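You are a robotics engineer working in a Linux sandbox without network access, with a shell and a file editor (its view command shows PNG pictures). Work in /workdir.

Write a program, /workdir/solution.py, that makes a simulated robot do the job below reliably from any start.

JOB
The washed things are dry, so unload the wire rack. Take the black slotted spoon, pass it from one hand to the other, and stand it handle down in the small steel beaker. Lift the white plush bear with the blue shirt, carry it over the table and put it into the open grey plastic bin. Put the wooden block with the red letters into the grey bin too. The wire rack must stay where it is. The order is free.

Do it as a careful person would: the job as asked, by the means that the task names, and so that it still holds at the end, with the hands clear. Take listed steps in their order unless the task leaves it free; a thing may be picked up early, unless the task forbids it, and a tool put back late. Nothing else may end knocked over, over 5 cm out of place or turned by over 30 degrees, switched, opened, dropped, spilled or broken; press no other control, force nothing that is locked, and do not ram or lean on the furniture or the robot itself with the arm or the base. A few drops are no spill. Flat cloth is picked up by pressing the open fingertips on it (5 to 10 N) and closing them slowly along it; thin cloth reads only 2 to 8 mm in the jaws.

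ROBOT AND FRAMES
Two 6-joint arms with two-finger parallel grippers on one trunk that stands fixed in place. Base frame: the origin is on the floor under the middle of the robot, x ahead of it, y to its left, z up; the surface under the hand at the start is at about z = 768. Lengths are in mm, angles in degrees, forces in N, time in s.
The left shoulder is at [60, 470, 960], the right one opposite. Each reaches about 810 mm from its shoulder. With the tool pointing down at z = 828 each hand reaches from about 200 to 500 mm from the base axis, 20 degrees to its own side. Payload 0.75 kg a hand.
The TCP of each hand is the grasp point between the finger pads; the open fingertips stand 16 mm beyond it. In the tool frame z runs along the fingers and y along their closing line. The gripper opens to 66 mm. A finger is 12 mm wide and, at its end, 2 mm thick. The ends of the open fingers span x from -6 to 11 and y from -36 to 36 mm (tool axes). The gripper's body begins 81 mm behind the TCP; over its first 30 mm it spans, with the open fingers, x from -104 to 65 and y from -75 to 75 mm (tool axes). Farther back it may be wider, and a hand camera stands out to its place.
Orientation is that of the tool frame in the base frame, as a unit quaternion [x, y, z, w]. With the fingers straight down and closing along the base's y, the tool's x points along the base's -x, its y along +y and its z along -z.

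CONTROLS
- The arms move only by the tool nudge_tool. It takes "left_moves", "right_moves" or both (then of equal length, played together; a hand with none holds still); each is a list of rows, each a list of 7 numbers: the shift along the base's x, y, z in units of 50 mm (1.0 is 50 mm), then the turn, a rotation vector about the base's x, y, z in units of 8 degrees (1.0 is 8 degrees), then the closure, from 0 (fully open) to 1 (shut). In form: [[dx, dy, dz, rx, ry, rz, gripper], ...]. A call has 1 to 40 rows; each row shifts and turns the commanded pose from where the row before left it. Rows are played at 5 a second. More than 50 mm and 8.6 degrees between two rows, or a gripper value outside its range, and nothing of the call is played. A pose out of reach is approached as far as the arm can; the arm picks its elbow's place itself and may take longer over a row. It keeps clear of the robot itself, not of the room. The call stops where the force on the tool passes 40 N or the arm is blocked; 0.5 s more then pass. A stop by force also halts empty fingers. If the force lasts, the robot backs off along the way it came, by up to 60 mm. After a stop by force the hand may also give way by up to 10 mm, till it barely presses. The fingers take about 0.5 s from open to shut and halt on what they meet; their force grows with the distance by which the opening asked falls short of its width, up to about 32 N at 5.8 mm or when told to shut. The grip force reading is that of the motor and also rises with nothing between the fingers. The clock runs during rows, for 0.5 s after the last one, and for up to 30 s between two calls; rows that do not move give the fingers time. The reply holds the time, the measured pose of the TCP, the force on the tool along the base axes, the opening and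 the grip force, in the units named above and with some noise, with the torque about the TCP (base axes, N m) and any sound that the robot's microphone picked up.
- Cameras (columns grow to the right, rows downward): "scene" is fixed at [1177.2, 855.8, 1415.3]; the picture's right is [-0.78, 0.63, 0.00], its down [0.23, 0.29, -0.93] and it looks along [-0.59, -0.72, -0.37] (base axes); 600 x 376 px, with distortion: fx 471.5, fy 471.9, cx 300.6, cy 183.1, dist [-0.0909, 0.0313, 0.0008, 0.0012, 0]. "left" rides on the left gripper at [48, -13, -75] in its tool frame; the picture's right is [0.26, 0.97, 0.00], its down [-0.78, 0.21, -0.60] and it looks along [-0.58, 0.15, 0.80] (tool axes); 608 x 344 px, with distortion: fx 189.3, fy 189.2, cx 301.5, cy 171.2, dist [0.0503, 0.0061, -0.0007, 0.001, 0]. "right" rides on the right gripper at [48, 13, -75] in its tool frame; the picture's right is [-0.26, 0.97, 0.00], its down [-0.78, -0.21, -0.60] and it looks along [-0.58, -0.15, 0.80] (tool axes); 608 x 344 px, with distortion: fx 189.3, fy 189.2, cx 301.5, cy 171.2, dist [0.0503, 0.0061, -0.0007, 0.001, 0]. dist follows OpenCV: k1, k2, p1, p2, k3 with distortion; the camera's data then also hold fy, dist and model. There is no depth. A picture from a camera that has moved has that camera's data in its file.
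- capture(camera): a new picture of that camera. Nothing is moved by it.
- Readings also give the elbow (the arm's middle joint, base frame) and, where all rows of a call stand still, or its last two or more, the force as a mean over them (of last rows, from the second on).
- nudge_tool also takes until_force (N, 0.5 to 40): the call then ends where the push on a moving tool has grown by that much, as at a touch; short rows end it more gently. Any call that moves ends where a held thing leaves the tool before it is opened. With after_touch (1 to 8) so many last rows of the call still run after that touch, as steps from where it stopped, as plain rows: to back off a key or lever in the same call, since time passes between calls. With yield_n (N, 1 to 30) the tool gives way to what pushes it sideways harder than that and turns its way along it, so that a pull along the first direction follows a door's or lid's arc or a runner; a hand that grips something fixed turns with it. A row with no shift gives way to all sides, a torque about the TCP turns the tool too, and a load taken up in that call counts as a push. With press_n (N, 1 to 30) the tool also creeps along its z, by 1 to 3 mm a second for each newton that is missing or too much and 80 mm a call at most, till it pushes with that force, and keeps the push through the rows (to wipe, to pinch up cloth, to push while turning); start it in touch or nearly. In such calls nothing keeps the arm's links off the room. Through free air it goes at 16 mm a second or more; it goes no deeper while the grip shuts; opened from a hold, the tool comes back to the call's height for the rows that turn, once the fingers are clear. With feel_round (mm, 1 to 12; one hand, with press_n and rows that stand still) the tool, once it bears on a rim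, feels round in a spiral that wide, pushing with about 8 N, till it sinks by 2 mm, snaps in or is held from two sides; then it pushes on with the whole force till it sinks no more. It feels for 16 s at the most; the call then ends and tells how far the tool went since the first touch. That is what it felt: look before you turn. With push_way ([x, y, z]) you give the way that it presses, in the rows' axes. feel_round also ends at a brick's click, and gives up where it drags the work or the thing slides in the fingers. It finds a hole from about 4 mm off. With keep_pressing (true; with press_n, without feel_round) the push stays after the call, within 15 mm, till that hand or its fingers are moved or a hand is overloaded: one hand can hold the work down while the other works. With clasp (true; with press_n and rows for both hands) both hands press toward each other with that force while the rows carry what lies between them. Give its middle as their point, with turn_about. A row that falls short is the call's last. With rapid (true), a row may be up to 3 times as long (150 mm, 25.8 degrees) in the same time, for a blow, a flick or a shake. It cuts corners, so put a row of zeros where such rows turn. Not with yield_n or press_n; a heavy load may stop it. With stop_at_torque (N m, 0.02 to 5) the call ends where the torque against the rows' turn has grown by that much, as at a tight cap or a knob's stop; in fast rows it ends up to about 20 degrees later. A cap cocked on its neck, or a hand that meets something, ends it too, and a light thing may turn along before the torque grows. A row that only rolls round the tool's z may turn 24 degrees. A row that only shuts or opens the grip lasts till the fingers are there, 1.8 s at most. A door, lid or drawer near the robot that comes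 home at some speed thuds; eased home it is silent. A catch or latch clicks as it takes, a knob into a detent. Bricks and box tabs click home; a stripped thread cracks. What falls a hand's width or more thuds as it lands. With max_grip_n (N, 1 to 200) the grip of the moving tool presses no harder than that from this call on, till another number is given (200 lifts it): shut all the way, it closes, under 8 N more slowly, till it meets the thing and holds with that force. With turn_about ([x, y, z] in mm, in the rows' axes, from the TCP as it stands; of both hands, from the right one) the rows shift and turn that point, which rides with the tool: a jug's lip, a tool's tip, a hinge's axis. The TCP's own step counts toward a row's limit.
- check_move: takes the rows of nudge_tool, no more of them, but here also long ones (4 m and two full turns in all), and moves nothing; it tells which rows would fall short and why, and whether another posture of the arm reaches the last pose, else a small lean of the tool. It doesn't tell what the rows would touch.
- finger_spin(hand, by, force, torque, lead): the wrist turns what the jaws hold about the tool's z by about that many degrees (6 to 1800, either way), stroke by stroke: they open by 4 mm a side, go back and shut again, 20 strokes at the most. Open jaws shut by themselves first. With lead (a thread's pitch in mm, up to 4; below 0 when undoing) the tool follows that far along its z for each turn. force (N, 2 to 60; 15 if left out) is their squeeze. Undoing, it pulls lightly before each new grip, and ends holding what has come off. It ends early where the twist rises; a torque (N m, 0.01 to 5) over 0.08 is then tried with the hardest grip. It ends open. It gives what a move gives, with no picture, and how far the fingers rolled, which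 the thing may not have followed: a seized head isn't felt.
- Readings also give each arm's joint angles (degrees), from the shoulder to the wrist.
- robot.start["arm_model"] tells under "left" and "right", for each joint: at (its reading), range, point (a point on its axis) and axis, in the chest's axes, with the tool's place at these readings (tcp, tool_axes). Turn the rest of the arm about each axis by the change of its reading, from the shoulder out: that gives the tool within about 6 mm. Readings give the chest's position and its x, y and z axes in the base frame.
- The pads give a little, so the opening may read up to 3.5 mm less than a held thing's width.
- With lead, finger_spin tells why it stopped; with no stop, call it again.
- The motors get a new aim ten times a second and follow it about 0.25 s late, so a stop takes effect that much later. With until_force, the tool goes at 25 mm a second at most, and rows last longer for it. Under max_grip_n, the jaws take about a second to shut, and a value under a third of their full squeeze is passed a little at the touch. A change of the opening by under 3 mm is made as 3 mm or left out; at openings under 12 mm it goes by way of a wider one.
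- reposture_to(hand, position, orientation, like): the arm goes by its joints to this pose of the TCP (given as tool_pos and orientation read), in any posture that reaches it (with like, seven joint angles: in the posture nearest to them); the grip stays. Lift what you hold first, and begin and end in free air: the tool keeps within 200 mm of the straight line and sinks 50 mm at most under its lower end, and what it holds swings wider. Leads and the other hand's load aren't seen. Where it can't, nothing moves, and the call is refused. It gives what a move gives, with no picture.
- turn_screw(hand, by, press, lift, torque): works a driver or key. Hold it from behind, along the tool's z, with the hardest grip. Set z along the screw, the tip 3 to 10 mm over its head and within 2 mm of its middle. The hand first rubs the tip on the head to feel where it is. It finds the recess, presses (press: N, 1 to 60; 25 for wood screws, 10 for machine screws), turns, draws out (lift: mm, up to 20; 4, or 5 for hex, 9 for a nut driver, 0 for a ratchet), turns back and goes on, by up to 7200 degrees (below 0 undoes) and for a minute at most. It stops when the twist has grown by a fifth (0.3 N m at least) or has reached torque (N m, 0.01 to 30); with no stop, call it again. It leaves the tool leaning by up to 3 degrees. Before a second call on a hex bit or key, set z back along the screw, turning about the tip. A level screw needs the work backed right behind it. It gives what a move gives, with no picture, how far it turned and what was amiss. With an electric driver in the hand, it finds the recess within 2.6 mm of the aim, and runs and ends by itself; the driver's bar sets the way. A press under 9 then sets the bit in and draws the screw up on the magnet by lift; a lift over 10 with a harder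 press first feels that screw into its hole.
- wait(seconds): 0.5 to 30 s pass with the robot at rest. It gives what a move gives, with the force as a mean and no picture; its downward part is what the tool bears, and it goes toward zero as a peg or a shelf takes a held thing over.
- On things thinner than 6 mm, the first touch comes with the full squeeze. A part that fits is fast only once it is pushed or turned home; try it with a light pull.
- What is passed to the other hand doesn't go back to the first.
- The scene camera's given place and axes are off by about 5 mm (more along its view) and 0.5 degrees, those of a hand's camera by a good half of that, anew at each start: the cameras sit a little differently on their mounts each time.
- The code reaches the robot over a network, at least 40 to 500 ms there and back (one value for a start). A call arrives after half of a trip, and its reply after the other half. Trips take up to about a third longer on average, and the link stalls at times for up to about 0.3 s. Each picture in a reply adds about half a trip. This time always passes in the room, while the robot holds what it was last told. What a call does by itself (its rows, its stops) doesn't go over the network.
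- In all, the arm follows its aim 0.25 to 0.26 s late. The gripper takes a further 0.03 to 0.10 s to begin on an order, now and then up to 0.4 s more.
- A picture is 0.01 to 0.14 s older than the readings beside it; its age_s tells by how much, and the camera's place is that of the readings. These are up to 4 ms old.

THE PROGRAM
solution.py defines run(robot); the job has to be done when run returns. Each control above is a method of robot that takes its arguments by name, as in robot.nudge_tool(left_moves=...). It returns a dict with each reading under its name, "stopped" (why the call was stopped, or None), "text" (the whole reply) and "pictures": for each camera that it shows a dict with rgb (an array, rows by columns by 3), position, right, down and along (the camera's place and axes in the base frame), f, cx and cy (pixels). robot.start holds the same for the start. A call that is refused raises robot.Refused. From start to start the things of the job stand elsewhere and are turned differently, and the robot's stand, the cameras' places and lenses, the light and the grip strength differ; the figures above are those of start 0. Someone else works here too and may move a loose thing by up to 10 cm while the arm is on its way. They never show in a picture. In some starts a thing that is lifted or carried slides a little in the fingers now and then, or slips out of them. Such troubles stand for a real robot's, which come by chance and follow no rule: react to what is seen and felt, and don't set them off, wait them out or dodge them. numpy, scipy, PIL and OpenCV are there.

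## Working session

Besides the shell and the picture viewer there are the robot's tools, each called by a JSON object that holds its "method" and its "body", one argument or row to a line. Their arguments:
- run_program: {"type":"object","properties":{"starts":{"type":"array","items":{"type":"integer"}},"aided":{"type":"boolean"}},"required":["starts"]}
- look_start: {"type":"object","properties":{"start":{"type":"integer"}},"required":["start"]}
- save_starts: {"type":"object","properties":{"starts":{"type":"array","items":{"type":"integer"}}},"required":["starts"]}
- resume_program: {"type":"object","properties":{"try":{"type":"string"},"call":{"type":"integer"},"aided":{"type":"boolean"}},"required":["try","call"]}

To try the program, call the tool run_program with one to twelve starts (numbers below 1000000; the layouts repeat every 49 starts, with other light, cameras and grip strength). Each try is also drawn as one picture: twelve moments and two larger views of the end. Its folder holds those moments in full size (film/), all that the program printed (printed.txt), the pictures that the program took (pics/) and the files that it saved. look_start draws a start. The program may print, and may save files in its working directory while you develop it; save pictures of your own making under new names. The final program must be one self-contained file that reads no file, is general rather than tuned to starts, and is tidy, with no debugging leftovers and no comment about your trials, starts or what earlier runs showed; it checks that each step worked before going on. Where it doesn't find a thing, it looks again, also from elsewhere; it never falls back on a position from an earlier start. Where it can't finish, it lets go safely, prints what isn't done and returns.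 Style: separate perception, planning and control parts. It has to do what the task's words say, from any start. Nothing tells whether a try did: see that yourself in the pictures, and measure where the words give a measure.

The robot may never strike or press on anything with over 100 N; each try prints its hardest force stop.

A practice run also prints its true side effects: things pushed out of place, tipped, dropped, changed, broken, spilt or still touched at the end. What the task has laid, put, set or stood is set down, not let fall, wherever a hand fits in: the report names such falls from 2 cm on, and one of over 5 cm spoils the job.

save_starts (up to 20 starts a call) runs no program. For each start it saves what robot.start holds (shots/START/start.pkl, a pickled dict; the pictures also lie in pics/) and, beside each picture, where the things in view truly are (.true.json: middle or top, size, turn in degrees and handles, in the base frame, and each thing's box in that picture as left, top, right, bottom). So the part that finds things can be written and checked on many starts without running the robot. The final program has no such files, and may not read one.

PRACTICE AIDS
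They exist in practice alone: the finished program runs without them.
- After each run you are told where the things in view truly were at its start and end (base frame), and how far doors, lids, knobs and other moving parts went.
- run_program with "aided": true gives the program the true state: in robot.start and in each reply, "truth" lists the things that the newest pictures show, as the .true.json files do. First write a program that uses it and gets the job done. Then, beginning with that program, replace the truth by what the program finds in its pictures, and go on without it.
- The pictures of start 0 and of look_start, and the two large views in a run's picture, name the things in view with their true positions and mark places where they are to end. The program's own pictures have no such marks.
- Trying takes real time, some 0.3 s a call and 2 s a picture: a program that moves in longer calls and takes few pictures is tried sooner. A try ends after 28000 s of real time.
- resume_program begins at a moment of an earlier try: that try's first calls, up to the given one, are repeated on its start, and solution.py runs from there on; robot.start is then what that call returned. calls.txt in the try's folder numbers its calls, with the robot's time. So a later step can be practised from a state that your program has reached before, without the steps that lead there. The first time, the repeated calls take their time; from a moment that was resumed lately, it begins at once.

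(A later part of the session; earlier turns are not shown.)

```bash
cd /workdir && cat src/30_plan.py src/40_control.py
```

```text
# ---------------------------------------------------------------- planning

CRUISE = TABLE + 145  # what is above this passes over everything on the table
TABLE_MIDDLE, TABLE_REACH = np.array([620, 0, TABLE]), [350, 900]  # this much surely is table
JOINT_LIMITS = np.array([[-120, 120], [13, 150], [31, 155], [-165, 165], [15, 121], [-168, 168]])
JOINT_MARGINS = np.array([20, 8, 22, 60, 20, 25])


class Bulk:
    """The room that a gripper takes up, with what it holds, as convex pieces in the tool frame."""

    def __init__(self, width, thing=None, held=None):
        pieces = gripper_parts(width) + ([held.apply(piece) for piece in thing.pieces] if thing else [])
        planes = [np.unique(ConvexHull(piece).equations.round(4), axis=0) for piece in pieces]
        self.pieces, self.corners, self.planes = pieces, np.concatenate(pieces), np.concatenate(planes)
        self.firsts = np.cumsum([0] + [len(some) for some in planes[:-1]])
        self.box = self.corners.min(0) - 40, self.corners.max(0) + 40

    @cached_property
    def skin(self):
        middles = [(piece[:, None] + piece[None]).reshape(-1, 3) / 2 for piece in self.pieces if len(piece) <= 16]
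        return np.unique(np.concatenate([self.corners] + middles), axis=0)

    def lowest(self, pose):
        return pose.apply(self.corners)[:, 2].min()

    def gap(self, pose, obstacles):
        """The least distance to these points, up to 40; below zero if one is inside."""
        local = pose.local(obstacles)
        local = local[((local > self.box[0]) & (local < self.box[1])).all(1)]
        outside = local @ self.planes[:, :3].T + self.planes[:, 3]
        return np.maximum.reduceat(outside, self.firsts, axis=1).min(initial=40.0)

    def raised(self, pose, height):
        return pose.shifted(UP * max(height - self.lowest(pose), 0))


def backed(pose, distance):
    return pose.shifted(-distance * pose.R[:, 2])


def between(first, last, count):
    return [first.toward(last, share) for share in np.linspace(0, 1, count)]


def tilt_of(axis):
    return float(np.degrees(np.arccos(np.clip(axis[2], -1, 1))))


class Trouble(Exception):
    """A step didn't go as planned."""


class Planner:
    """Chooses paths of poses that an arm reaches at ease and that keep its gripper off everything."""

    def __init__(self, calibration, side):
        self.calibration, self.side = calibration, side
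        self.shoulder = calibration.arms[side].shoulder

    def strain(self, pose):
        """0 well within the joints' limits, 1 for each joint at its limit, infinite beyond."""
        q = self.calibration.joints(self.side, pose)
        room = np.minimum(q - JOINT_LIMITS[:, 0], JOINT_LIMITS[:, 1] - q) / JOINT_MARGINS
        return np.inf if room.min() < 0 else float((np.maximum(1 - room, 0) ** 2).sum())

    def choose(self, purpose, options, bulk, obstacles, wanted=15.0):
        """The best path of the options (cost, path), weighing strain and any gap under the wanted one."""
        best, least = None, 12.0
        for cost, path in sorted(options, key=lambda option: option[0]):
            if cost >= least:
                break
            cost += max(map(self.strain, path))
            if cost >= least:
                continue
            poses = [pose for ends in zip(path, path[1:]) for pose in between(*ends, 6)] or path
            crowding = 0
            for pose in sorted(poses, key=lambda pose: pose.p[2]):
                crowding = max(crowding, 6 * max(1 - bulk.gap(pose, obstacles) / wanted, 0) ** 2)
                if cost + crowding >= least:
                    break
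            else:
                best, least = path, cost + crowding
        if best is None:
            raise Trouble(f"the {self.side} hand has no room or reach to {purpose}")
        DEBUG(purpose, self, least, best, bulk, obstacles)
        return best

    def route(self, first, last, bulk):
        """A way by the joints that stays above the cruising height, but for a steep ramp from a lower end."""
        arm, (foot, *_) = self.calibration.arms[self.side], self.calibration.parts(self.side)
        q_first, q_last = (arm.inverse(foot.inv() @ pose) for pose in (first, last))
        count = int(max(abs(q_last - q_first).max() / 6.5, norm(last.p - first.p) / 33)) + 1
        poses = [foot @ arm.forward(q) for q in np.linspace(q_first, q_last, count + 1)]
        return [bulk.raised(poses[i], min(CRUISE, bulk.lowest(first) + 30 * i, bulk.lowest(last) + 30 * (count - i)))
                for i in range(1, count)] + [last]

    def swing(self, first, last):
        """A cost for how far the joints must turn."""
        return abs(self.calibration.joints(self.side, first) - self.calibration.joints(self.side, last)).max() / 300

    def viewpoint(self, now, bulk, view, points, distance, leans, obstacles, tried):
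        """A pose, unlike those tried, from which the camera sees the points past the fingers and against the table."""
        mount, sight, options = self.calibration.mount(self.side), turn([0, -12, 0]) @ UP, []
        middle, points = (points.min(0) + points.max(0)) / 2, points[::len(points) // 60 + 1]
        for yaw, lean, share in product(range(-180, 180, 20), leans, (0.85, 1, 1.25, 1.55, 1.9)):
            R = hand_axes(yaw, lean)
            pose = bulk.raised(Pose(middle - R @ (mount.p + share * distance * sight), R), CRUISE)
            camera = pose @ mount
            hidden = 1 - sample(view.clear, view.project(points, camera)).mean()
            rays = points - camera.p
            behind = camera.p + rays * (TABLE - camera.p[2]) / np.minimum(rays[:, 2:], -1)
            astray = (abs(behind - TABLE_MIDDLE)[:, :2] > TABLE_REACH).any(1).mean()
            repeated = sum(norm(pose.p - other.p) < 120 and pose.R[:, 0] @ other.R[:, 0] > 0.5 for other in tried)
            cost = 8 * hidden + 3 * astray + 3 * repeated + ((lean - leans[0]) / 50) ** 2 + 1.5 * abs(share - 1)
            options.append((cost + self.swing(now, pose), [pose]))
        return self.choose("look", options, bulk, obstacles, wanted=40)[0]

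    def grasp(self, now, thing, place, grips, obstacles):
        """The pose above a thing and the pose at it."""
        bulk, options = Bulk(thing.opening), []
        for (cost, point, across, most), flip, lean in product(grips, (-90, 90), range(-56, 57, 8)):
            for roll in np.linspace(-most, most, 7):
                R = hand_axes(yaw_of(place.R[:, 0]) + across + flip, lean, roll)
                pose = bulk.raised(Pose(place.apply(point) - R @ PAD, R), TABLE + 2)
                above = backed(pose, (CRUISE - 15 - bulk.lowest(pose)) / max(-R[2, 2], 0.6))
                unseen = max((place.p - pose.p) @ R[:, 0], 0) / 20
                options.append((cost + unseen + (lean / 40) ** 2 + (roll / most) ** 2, [above, pose]))
        return self.choose(f"take the {thing.name}", options, bulk, obstacles)

    def lift(self, now, bulk, obstacles):
        """A way up to the cruising height."""
        options, inward = [], unit(flat(self.shoulder - now.p))
        for side_step, drift in product([np.zeros(3), *(12 * circle(8))], (0, 0.3, 0.6, 0.9)):
            clear = now.shifted(side_step + 25 * UP)
            top = clear.shifted((UP + drift * inward) * max(CRUISE - bulk.lowest(clear), 0))
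            options.append((drift + norm(side_step) / 50, [clear, top]))
        try:
            return self.choose("rise", options, bulk, obstacles, wanted=22)
        except Trouble:
            return [backed(now, 40), bulk.raised(backed(now, 100), CRUISE)]

    def drop_off(self, now, bulk, thing, held, berths, leans, obstacles):
        """The pose above one of the berths (a point to rest on and a yaw) and the pose that sets a held thing on it."""
        options = []
        for (spot, yaw), lean, roll in product(berths, leans, (-12, 0, 12)):
            R = hand_axes(0, lean, roll) @ held.R
            place = Pose(at_height(spot, TABLE - 50), turn((yaw - yaw_of(R[:, 0])) * UP) @ R)
            pose = bulk.raised(place @ held.inv(), spot[2])
            cost = (tilt_of(abs(R[:, 2])) / 30) ** 2 + (lean / 60) ** 2 + self.swing(now, pose)
            for drift in (0, 0.35):
                way = UP + drift * unit(flat(self.shoulder - pose.p))
                options.append((cost + drift, [pose.shifted(way * (CRUISE - spot[2])), pose]))
        return self.choose(f"set the {thing.name} down", options, bulk, obstacles, wanted=18)

    def receive(self, spoon, flip):
        """Poses that look at a spoon held out, stand before its head, and take the head flat between the pads."""
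        # The handle comes to lie a little toward the camera's side, where it shows past the fingertips.
        R = turn([180 * flip, 0, 0]) @ np.array([[0, 0, -1], [-1, 0, 0], [0, 1, 0]]) @ turn([0, -10, 0])
        grip = spoon @ SPOON.bowl @ Pose(-R @ PAD, R)
        look = (grip @ Pose([35, 0, -130])).twisted(np.r_[55 * unit(np.cross(spoon.R[:, 0], UP)), 0, 0, 0], grip.p)
        return [look, backed(grip, 75), grip]

    def handover(self, giver, held, obstacles):
        """Where the giving hand holds the spoon out to this one, and which way up this hand takes it."""
        options, choices, toward = [], {}, np.sign(self.shoulder[1])
        giving, taking = Bulk(10, SPOON, held), Bulk(OPENING)
        for x, y, yaw, rise, flip in product((400, 450, 500), (-40, 10, 60), (75, 90, 105, 120), (10, 20, 30, 40), (0, 1)):
            spoon = Pose([x, toward * y, TABLE], turn(toward * yaw * UP) @ turn([0, -rise, 0]))
            spoon = spoon.shifted(UP * (CRUISE - min(giving.lowest(spoon @ held.inv()),
                                                     taking.lowest(self.receive(spoon, flip)[-1]))))
            offer, path = spoon @ held.inv(), self.receive(spoon, flip)
            spin = abs(self.calibration.joints(self.side, path[-1])[5])
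            options.append((giver.strain(offer) + ((rise - 25) / 30) ** 2 + (y / 100) ** 2 + spin / 300, path))
            choices[id(path)] = offer, flip
        return choices[id(self.choose("take the spoon over", options, taking, obstacles, wanted=30))]

    def insertion(self, now, bulk, held, mouth, obstacles):
        """The spoon's poses, from the beaker's mouth, with the handle's end beside it, over it, in it and on its floor."""
        options, inward = [], unit(flat(self.shoulder - mouth))
        depth = BEAKER.rest - BEAKER.floor - 2
        for spin, tilt, bearing in product(range(0, 360, 15), (0, 6, 12, 18, 24), (-40, 0, 40)):
            way, path = turn(bearing * UP) @ inward, []
            for height, lean in ((45, tilt), (22, tilt), (-12, tilt), (-depth, min(tilt, 11))):
                R = turn(lean * np.cross(UP, way)) @ turn(spin * UP) @ turn([0, -90, 0])
                end = mouth + height * UP + way * np.tan(np.radians(lean)) * (height if height > -depth else height / 2)
                path.append(Pose(end - R @ SPOON.end, R) @ held.inv())
            sideways = unit(flat(path[0].R[:, 1]))
            path[0] = path[0].shifted(55 * sideways * np.sign(sideways[0] * (480 - mouth[0])))
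            options.append((((tilt - 3) / 14) ** 2 + abs(bearing) / 200 + self.swing(now, path[0]), path))
        return [(pose @ held).shifted(-mouth) for pose in self.choose("reach the beaker", options, bulk, obstacles)]

    def lookout(self, rack):
        """A pose out of the other hand's way, from which the camera watches the rack and what is behind it."""
        side = np.sign(self.shoulder[1])
        return Pose([400, side * max(side * rack[1] + 360, 280), TABLE + 320], hand_axes(-side * 85, 38))


# ---------------------------------------------------------------- control

FAST, STEADY, SLOW = (38.0, 8.0), (24.0, 7.0), (10.0, 3.0)  # mm and degrees a row


class Hand:
    """One arm and its gripper, moved in true poses. thing is what it holds, held is that thing's pose in the tool frame."""

    def __init__(self, body, side):
        self.body, self.side, self.plan = body, side, Planner(body.calibration, side)
        self.opening, self.thing, self.held = OPENING, None, None
        self.note(body.robot.start)
        self.aim = self.read

    def note(self, reply):
        self.read = Pose(reply[self.side + "_tool_pos"], Rotation.from_quat(reply[self.side + "_orientation"]).as_matrix())
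        self.width = reply[self.side + "_width"]

    @property
    def pose(self):
        return self.body.calibration.true(self.side, self.read)

    @property
    def bulk(self):
        return Bulk(self.width, self.thing, self.held)

    def play(self, aims, pace, rest=1, **options):
        """Send the commanded pose through these aims. True if something stopped it."""
        rows, last = [], self.aim
        for aim in aims:
            twist = aim.minus(last)
            count = max(1, int(np.ceil(max(norm(twist[3:]) / pace[0], norm(twist[:3]) / pace[1]))))
            rows += [np.r_[twist[3:] / 50, twist[:3] / 8] / count] * count
            last = aim
        rows = [[*map(float, row), 1 - self.opening / OPENING] for row in rows + [np.zeros(6)] * rest]
        self.aim, stopped = last, None
        while rows and not stopped:
            reply = self.body.robot.nudge_tool(**{self.side + "_moves": rows[:40]}, **options)
            self.body.note(reply)
            rows, stopped = rows[40:], reply["stopped"]
        lag = self.aim.minus(self.read)
        if stopped or norm(lag[3:]) > 32 or norm(lag[:3]) > 9:
            self.aim = self.read
        self.check_hold()
        return bool(stopped)

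    def check_hold(self):
        if self.thing and self.width < self.thing.widths[0]:
            thing, self.thing = self.thing, None
            self.body.places[thing] = Pose(at_height(self.pose.apply(self.held.p), TABLE + thing.rest))
            raise Trouble(f"the {thing.name} has slipped out of the {self.side} hand")

    def go(self, *poses, pace=FAST):
        """Move through true poses in free air. The joints' friction can set off a stop, so it goes on after one."""
        for _ in range(3):
            if not self.play([self.body.calibration.reading(self.side, pose) for pose in poses], pace):
                return
            misses = [pose.minus(self.pose) for pose in poses]
            nearest = np.argmin([4 * norm(miss[:3]) + norm(miss[3:]) for miss in misses])
            poses, pace = poses[nearest:], STEADY if pace is FAST else SLOW
        raise Trouble(f"the {self.side} arm is blocked")

    def travel(self, pose):
        self.go(*self.plan.route(self.pose, pose, self.bulk), pace=STEADY if self.thing else FAST)

    def creep(self, *poses, pace=SLOW, **options):
        """Short moves that keep up the lead which the command has over the joints. True if a touch ended them."""
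        lead = self.aim.minus(self.read)
        return self.play([self.body.calibration.reading(self.side, pose).twisted(lead) for pose in poses], pace, **options)

    def near(self, pose, within):
        miss = pose.minus(self.pose)
        return norm(miss[3:]) < within and norm(miss[:3]) < within / 2

    def settle(self, pose, within=3.0, tries=3):
        for _ in range(tries):
            if not self.near(pose, within):
                self.creep(pose)

    def ease(self, pose, within=2.0):
        """Feel the way to a pose; it ends early where something holds the hand back. Gives the distance left."""
        stalls, force = 0, 20
        for _ in range(7):
            before = self.pose
            touched = self.creep(pose, until_force=force)
            force = min(force + 9 * touched, 38)  # the joints' friction can feel like a touch
            stalls = stalls + 1 + touched if norm(self.pose.p - before.p) < 1 else 0
            if self.near(pose, within) or stalls >= 3:
                break
        return norm(pose.p - self.pose.p)

    def grip(self, opening):
        self.opening = opening
        self.play([], SLOW, rest=3)

    def take(self, thing, place):
        """Close on a thing at this place and check that it is in the fingers."""
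        self.grip(0)
        if not thing.widths[0] <= self.width <= thing.widths[1]:
            self.grip(OPENING)
            raise Trouble(f"the {self.side} hand has missed the {thing.name}")
        self.thing, self.held = thing, thing.seated(self.pose.inv() @ place)
        self.body.places.pop(thing, None)

    def release(self, opening=OPENING):
        self.thing = None
        self.grip(opening)


class Body:
    """The robot with both hands and its cameras, and where it last saw the rack and the things that lie about."""

    def __init__(self, robot):
        self.robot, self.rack, self.scene_pose, self.places = robot, None, None, {}
        self.arms = {side: Kinematics(robot.start, side) for side in SIDES}
        self.calibration = Calibration(self.arms)
        self.hands = {side: Hand(self, side) for side in SIDES}

    def note(self, reply):
        for hand in self.hands.values():
            hand.note(reply)

    def other(self, hand):
        return self.hands[SIDES[1 - SIDES.index(hand.side)]]

    def obstacles(self, hand=None, but=()):
        """Points on all that stands on the table and, for a hand, on the other arm."""
        points = [self.rack.apply(RACK_POINTS)]
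        points += [place.apply(thing.core * thing.skin) for thing, place in self.places.items() if thing not in but]
        if hand:
            other = self.other(hand)
            points.append(other.pose.apply(other.bulk.skin))
            for ends in self.arms[other.side].links(other.pose):
                points.append((np.linspace(*ends, 10)[:, None] + grid(*[[-28, 28]] * 3)).reshape(-1, 3))
        return np.concatenate(points)

    def view(self, camera, picture, own_only=False):
        """A picture with the pose that its camera is thought to have, and with what the robot hides marked."""
        own = self.hands.get(camera)
        view = View(picture, self.calibration.camera(camera, own.read) if own else self.scene_pose)
        for hand in [own] if own_only else self.hands.values():
            parts = gripper_parts(hand.width)[:2 if hand is own else None]
            if hand.thing not in (None, SPOON):
                parts += [hand.held.apply(1.1 * piece[::3]) for piece in hand.thing.pieces]
            elif hand.thing and hand is own and SPOON.by_head(hand.held):
                parts.append(hand.held.apply(SPOON.pieces[1]))
            for part in parts:
                view.hide(hand.pose.apply(part), 3 if own else 2)
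            if hand is not own:
                for link in self.arms[hand.side].links(hand.pose):
                    view.hide((link[:, None] + grid(*[[-28, 28]] * 3)).reshape(-1, 3), 1)
        return view

    def look(self, camera, picture=None):
        """A new view; that of a hand's camera also checks the calibration and the rack's place."""
        picture = picture or self.robot.capture(camera=camera)["pictures"][camera]
        view, hand = self.view(camera, picture), self.hands.get(camera)
        if hand and hand.width > 60:
            self.calibration.learn_mount(camera, view, hand.width)
            view.pose = self.calibration.camera(camera, hand.read)
        if hand and self.rack:
            self.align(hand, view)
        return view

    def align(self, hand, view):
        rough = self.calibration.doubt(hand.side, hand.read) > 1.2
        fit = RackFit(view, self.rack, hand.pose.p, [5] * 3 + [15] * 3 if rough else [1] * 3 + [4] * 3, search=rough)
        view.fitted = fit.good and self.calibration.learn_pose(hand.side, hand.read, fit)
        if view.fitted:
            view.pose = fit.pose
        elif not rough and fit.seen > 150:
            found = find_rack(view, least=0.5)
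            if found and norm(found[0].p - self.rack.p) < 130:
                spin = (yaw_of(found[0].R[:, 0]) - yaw_of(self.rack.R[:, 0]) + 90) % 180 - 90
                DEBUG("rack moved", found[0].minus(self.rack))
                self.rack, view.pose = self.rack.twisted(np.r_[0, 0, spin, found[0].p - self.rack.p]), found[1]
```

```bash
cd /workdir && cat src/50_job.py
```

```text
# ---------------------------------------------------------------- the job

ATTEMPTS = 5
NOTHING = np.zeros((0, 3))
MOVED, STRAYED = 130, 330  # how far from its last place a thing is sought at first, and at most


class Job:
    """The right hand empties the rack; the left hand watches the bin for it and takes the spoon over."""

    def __init__(self, robot):
        self.body = Body(robot)
        self.places = self.body.places
        self.right, self.left = (self.body.hands[side] for side in SIDES)
        self.passed = False

    # ------------------------------------------------------------ finding things

    def find_landmark(self):
        body = self.body
        for camera in ("scene", "scene", *SIDES):
            if camera in SIDES:
                body.hands[camera].travel(body.hands[camera].plan.lookout(np.zeros(3)))
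            found = find_rack(body.look(camera), least=0.22)
            if found:
                body.rack, body.scene_pose = found[0], found[1] if camera == "scene" else None
                return
        raise Trouble("the rack is not to be seen")

    def get_bearings(self):
        """Calibrate both hands on the rack, and find all the things."""
        body = self.body
        views = [body.look(camera) for camera in ("scene", *SIDES)]
        self.park(self.left)
        views.append(body.look(self.left.side))
        views.append(self.view_from(self.right, body.rack.apply(RACK_POINTS * [1, 1, 0]), 400, BIN.leans))
        for thing in (BEAR, BLOCK, SPOON):
            seen = find(thing, views, body.rack.p, 220)
            DEBUG("hint", thing, seen)
            if seen.fits:
                self.places[thing] = seen.pose
            else:
                self.locate(self.right, thing, seen.pose)
        for hand, thing in ((self.right, BIN), (self.left, BEAKER)):
            beside = body.rack.shifted([0, np.sign(hand.plan.shoulder[1]) * 380, thing.rest])
            seen = find(thing, views, beside.p, STRAYED)
            DEBUG("hint", thing, seen)
            self.locate(hand, thing, seen.pose if seen.fits else beside)

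    def park(self, hand):
        """Take an empty hand out of the other's way."""
        pose = hand.plan.lookout(self.body.rack.p)
        if not hand.thing and not hand.near(pose, 40):
            hand.travel(pose)

    def view_from(self, hand, points, distance, leans, tried=(), room=NOTHING):
        """Move a hand to where its camera sees these points, keeping off the given room, and look."""
        body = self.body
        frame = body.view(hand.side, body.robot.start["pictures"][hand.side], own_only=True)
        obstacles = np.r_[body.obstacles(hand), room]
        hand.travel(hand.plan.viewpoint(hand.pose, hand.bulk, frame, points, distance, leans, obstacles, tried))
        return body.look(hand.side)

    def spot(self, thing, views, near, radius=MOVED):
        """Seek a thing in these views and note its place; False if it isn't surely seen."""
        seen = find(thing, views, near, radius)
        DEBUG("spot", thing, seen)
        if seen.sure:
            self.places[thing] = seen.pose
        return seen.sure

    def locate(self, hand, thing, place=None):
        """Look at a thing's last place. If it isn't there, look by turns at the likest match and at unseen ground."""
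        place = place or self.places.get(thing) or self.body.rack
        last, tried, distance = at_height(place.p, TABLE), [], thing.distance
        ground = last + grid(*[np.arange(-STRAYED, STRAYED + 1, 30)] * 2, [0])
        unseen = sorted(ground[ground[:, 0] > TABLE_FRONT + 40], key=lambda point: norm(point - last))
        for attempt in range(8):
            view = self.view_from(hand, place.apply(thing.skin), distance, thing.leans, tried)
            if self.spot(thing, [view], place.p):
                return view
            tried.append(hand.pose)
            unseen = [point for point, seen in zip(unseen, view.sees(np.array(unseen))) if not seen] or [last]
            guess = find(thing, [view, self.body.look("scene")], last, STRAYED)
            DEBUG("hint", thing, guess)
            if guess.sure or (attempt % 2 == 0 and guess.contrast > thing.clearly / 2):
                place, distance = guess.pose, thing.distance
            else:
                place, distance = Pose(unseen[0] + thing.rest * UP), 400
        raise Trouble(f"the {thing.name} is not to be seen")

    def confirm(self, hand, thing, planned):
        """Look at a thing from close by. Gives its shift from the planned place, or None if the plan no longer holds."""
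        place = self.places[thing]
        seen = follow(thing, [(self.body.look(hand.side), place)], Pose(), np.zeros(3), [1, 1, 4, 5, 5, 1])
        DEBUG("confirm", thing, seen, place)
        place = place @ seen.pose
        change = place.minus(planned)
        if not seen.fits or norm(change[3:]) > 15 or abs(change[2]) > 12:
            return None
        self.places[thing] = place
        return flat(change[3:])

    def stays(self, thing, views, seeker):
        """Tell if a thing still is at its place in these views. If it isn't, the seeker finds the new one."""
        last = self.places[thing]
        seen = find(thing, views, last.p, MOVED)
        DEBUG("hint", thing, seen)
        still = seen.contrast > thing.clearly / 3 and thing.apart(seen.pose, last) < 20
        if seen.sure:
            self.places[thing] = seen.pose
        elif not still:
            self.locate(seeker, thing)
        return still

    def measure_held(self, hand, views, spread):
        """Find how the spoon lies in a hand."""
        for widening in (1, 2.5):
            seen = follow(SPOON, [(view, hand.pose) for view in views], hand.held, PAD, widening * np.array(spread))
            DEBUG("held", SPOON, seen, hand.pose, hand)
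            if seen.fits and (widening == 1 or seen.shown > 0.5):
                hand.held = seen.pose
                return
        raise Trouble(f"the spoon is not to be seen in the {hand.side} hand")

    # ------------------------------------------------------------ taking and putting

    def pick(self, hand, thing, grips):
        """Take a thing from where it lies and lift it clear."""
        body = self.body
        self.park(body.other(hand))
        for _ in range(3):
            view = self.locate(hand, thing)
            for other, place in list(self.places.items()):
                if other is not thing and view.sees(place.apply(other.skin)).mean() > 0.8:
                    self.spot(other, [view], place.p)
            place = self.places[thing]
            above, grip = hand.plan.grasp(hand.pose, thing, place, grips, body.obstacles(hand, but=[thing]))
            hand.travel(above)
            hand.settle(above, within=6, tries=1)
            shift = self.confirm(hand, thing, place)
            if shift is None:
                continue
            hand.creep(backed(grip, 55).shifted(shift), pace=STEADY)
            hand.settle(backed(grip, 55).shifted(shift), tries=2)
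            shift = self.confirm(hand, thing, place)
            if shift is not None:
                break
            hand.go(above)
        else:
            raise Trouble(f"the {thing.name} doesn't stay in view")
        hand.opening = thing.opening
        short = hand.ease(grip.shifted(shift))
        DEBUG("eased", hand, grip.shifted(shift))
        if short > 12:
            raise Trouble(f"something keeps the {hand.side} hand from the {thing.name}")
        hand.take(thing, self.places[thing])
        DEBUG("took", hand)
        self.rise(hand)

    def rise(self, hand):
        """Bring a hand up to the cruising height, if it is below."""
        bulk = hand.bulk
        if bulk.lowest(hand.pose) < CRUISE - 30:
            clear, top = hand.plan.lift(hand.pose, bulk, self.body.obstacles(hand))
            hand.go(clear, top, pace=SLOW)
            hand.settle(top, within=10, tries=1)

    def set_down(self, hand, above, down):
        """Lower a held thing till it rests, let it go, and draw the hand back."""
        thing = hand.thing
        short = hand.ease(down.shifted(-3 * UP), within=4)
        DEBUG("eased", hand, down)
        if short > 45:
            raise Trouble(f"something keeps the {thing.name} from coming down")
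        self.places[thing] = hand.pose @ hand.held
        hand.release(thing.opening)
        hand.go(above, pace=STEADY)
        hand.release()

    def put_in_bin(self, hand):
        body, thing = self.body, hand.thing
        for attempt in range(4):
            box = self.places[BIN]
            berths = [(at_height(box.apply(spot), TABLE + BIN.floor), yaw_of(box.R[:, 0]) + yaw)
                      for spot, yaw in thing.berths()]
            wish = hand.pose, hand.bulk, thing, hand.held, berths, range(-32, 33, 8)
            try:
                above, down = hand.plan.drop_off(*wish, body.obstacles())
            except Trouble:
                above, down = hand.plan.drop_off(*wish, body.obstacles(but=[BEAR, BLOCK]))
            hand.travel(above)
            hand.settle(above, within=6, tries=1)
            if attempt == 0:
                self.view_from(self.left, box.apply(BIN.skin), BIN.distance, (30, 45, 55))
            if self.stays(BIN, [body.look(camera) for camera in ("scene", *SIDES)], self.left):
                hand.creep(above.toward(down, 0.7), pace=STEADY)
                return self.set_down(hand, above, down)
        raise Trouble("the bin doesn't stay in view")

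    def stow(self, thing):
        """Bring a thing from the rack into the bin, and see that it lies there."""
        hand = self.right
        if BIN not in self.places:
            self.locate(hand, BIN)
        if hand.thing is not thing:
            self.pick(hand, thing, thing.grips())
        self.put_in_bin(hand)
        self.locate(hand, thing)
        if not BIN.holds(self.places[BIN], self.places[thing].p):
            raise Trouble(f"the {thing.name} is not in the bin")

    # ------------------------------------------------------------ the spoon

    def pass_spoon(self):
        """Hold the spoon out by its handle, and take it by its head."""
        body, giver, taker = self.body, self.right, self.left
        self.park(taker)
        offer, flip = taker.plan.handover(giver.plan, giver.held, body.obstacles())
        giver.travel(offer)
        taker.travel(taker.plan.receive(giver.pose @ giver.held, flip)[0])
        self.measure_held(giver, [body.look(side) for side in SIDES], [6, 10, 4, 8, 2, 3])
        spoon = giver.pose @ giver.held
        _, before, grip = taker.plan.receive(spoon, flip)
        try:
            taker.go(backed(grip, 110), before, pace=STEADY)
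            taker.settle(before, tries=2)
            DEBUG("look", body, taker.side)
            short = taker.ease(grip, within=3)
            DEBUG("eased", taker, grip)
            DEBUG("look", body, taker.side)
            if short > 12:
                raise Trouble("something keeps the left hand from the spoon")
            taker.take(SPOON, spoon)
        except Trouble:
            taker.go(backed(grip, 110), pace=STEADY)
            raise
        DEBUG("took", taker)
        DEBUG("look", body, taker.side)
        self.passed = True
        giver.release()
        giver.go(backed(giver.pose, 110), pace=STEADY)
        taker.check_hold()
        self.measure_held(taker, [body.look(side) for side in SIDES], [8, 8, 6, 4, 3, 5])

    def carrying(self, spoon):
        """The left hand's pose that gives the spoon this pose from the beaker's mouth."""
        return spoon.shifted(self.places[BEAKER].p) @ self.left.held.inv()

    def line_up(self):
        """Bring the spoon beside the beaker while the right hand watches. Gives the spoon's poses from there on."""
        body, hand, watcher = self.body, self.left, self.right
        if BEAKER not in self.places:
            self.locate(watcher, BEAKER)
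        for _ in range(3):
            beaker = self.places[BEAKER]
            course = hand.plan.insertion(hand.pose, Bulk(hand.width), hand.held, beaker.p, body.obstacles())
            path = [self.carrying(spoon) for spoon in course]
            handles = [(pose @ hand.held).apply(SPOON.pieces[0][::3]) for pose in path[:2]]
            watched = np.concatenate([beaker.apply(BEAKER.skin[::5]), *handles])
            room = np.concatenate([pose.apply(hand.bulk.skin) for pose in path])
            if self.stays(BEAKER, [self.view_from(watcher, watched, 310, (15, 0, 30, 45), room=room)], watcher):
                hand.travel(path[0])
                hand.settle(path[0], within=6, tries=1)
                self.measure_held(hand, [body.look(side) for side in SIDES], [5, 8, 3, 3, 2, 6])
                return course[1:]
        raise Trouble("the beaker doesn't stay in view")

    def hover(self, over):
        """Hold the spoon over the beaker till a new look at both shows them in line."""
        hand = self.left
        for _ in range(3):
            hand.settle(self.carrying(over))
            DEBUG("eased", hand, self.carrying(over))
            views = [self.body.look(side) for side in SIDES]
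            if not self.stays(BEAKER, views[:1], self.right):
                break
            beaker = self.places[BEAKER].apply(BEAKER.skin[::5])
            self.measure_held(hand, [view.without(beaker) for view in views], [2, 3, 2, 1, 1, 3])
            if hand.near(self.carrying(over), 12):
                return
        raise Trouble("the spoon and the beaker don't stay in line")

    def stand_spoon(self):
        """Lower the spoon into the beaker, and let it go when it stands on the floor."""
        hand = self.left
        over, inside, bottom = self.line_up()
        self.hover(over)
        path = [self.carrying(spoon) for spoon in (over, inside, inside.toward(bottom, 0.5), bottom)]
        for step, pose in enumerate(path[1:]):
            short = hand.ease(pose, within=5)
            DEBUG("eased", hand, pose)
            if short > 20:
                hand.creep(*path[step::-1])
                raise Trouble("something keeps the spoon out of the beaker")
        seen = find(BEAKER, [self.body.look(self.right.side)], self.places[BEAKER].p, MOVED)
        DEBUG("hint", BEAKER, seen)
        if seen.sure and BEAKER.apart(seen.pose, self.places[BEAKER]) > 30:
            hand.creep(*path[::-1])
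            raise Trouble("the beaker has been moved")
        self.places[SPOON] = hand.pose @ hand.held
        hand.release()
        DEBUG("look", self.body, "right")
        hand.go(backed(hand.pose, 60), pace=SLOW)
        hand.go(backed(hand.pose, 40))

    def spoon_stands(self):
        """Look for the spoon in the beaker, if need be from several sides."""
        beaker, tried = self.places[BEAKER], []
        for _ in range(3):
            seen = find_standing([self.body.look(camera) for camera in ("scene", *SIDES)], beaker)
            DEBUG("stands", SPOON, seen)
            DEBUG("overall", seen.overall)
            if seen.overall > 0.5:
                return True
            tried.append(self.left.pose)
            column = beaker.apply(BEAKER.skin[::5] * [2.5, 2.5, 1] + 110 * UP)
            self.view_from(self.left, column, 280, (15, 30, 45), tried, room=column)
        return False

    def move_spoon(self):
        if not self.passed:
            if not self.right.thing:
                self.pick(self.right, SPOON, SPOON.grips())
            self.pass_spoon()
        elif not self.left.thing:
            self.park(self.right)
            self.pick(self.left, SPOON, SPOON.neck_grips())
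        self.stand_spoon()
        if not self.spoon_stands():
            raise Trouble("the spoon doesn't stand in the beaker")

    # ------------------------------------------------------------ the whole

    def attempt(self, step, *arguments):
        """Do a step, trying again after a trouble. True if it is done."""
        for _ in range(ATTEMPTS):
            try:
                self.recover()
                step(*arguments)
                return True
            except (Trouble, self.body.robot.Refused) as trouble:
                print("Trouble:", trouble)
        return False

    def recover(self):
        """Open the empty hands, and bring both up to where they move freely."""
        for hand in (self.left, self.right):
            if not hand.thing and hand.opening < OPENING:
                hand.release()
            if self.body.rack:
                self.rise(hand)

    def let_go(self):
        """Set down on the table whatever a hand still holds."""
        for hand in (self.left, self.right):
            if hand.thing:
                self.park(self.body.other(hand))
                spots = grid([400, 480, 560], np.sign(hand.plan.shoulder[1]) * np.arange(0, 500, 80), [TABLE])
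                berths = list(product(spots, range(0, 360, 60)))
                above, down = hand.plan.drop_off(hand.pose, hand.bulk, hand.thing, hand.held, berths,
                                                 range(-60, 61, 30), self.body.obstacles(hand))
                hand.travel(above)
                self.set_down(hand, above, down)

    def do(self):
        steps = {"bear into the bin": (self.stow, BEAR), "block into the bin": (self.stow, BLOCK),
                 "spoon into the beaker": (self.move_spoon,)}
        undone = list(steps)
        if self.attempt(self.find_landmark):
            self.attempt(self.get_bearings)
            for name, step in steps.items():
                if self.attempt(*step):
                    undone.remove(name)
                elif not self.attempt(self.let_go):
                    break
        print("Not done: " + ", ".join(undone) if undone else "All done.")


def run(robot):
    Job(robot).do()
```

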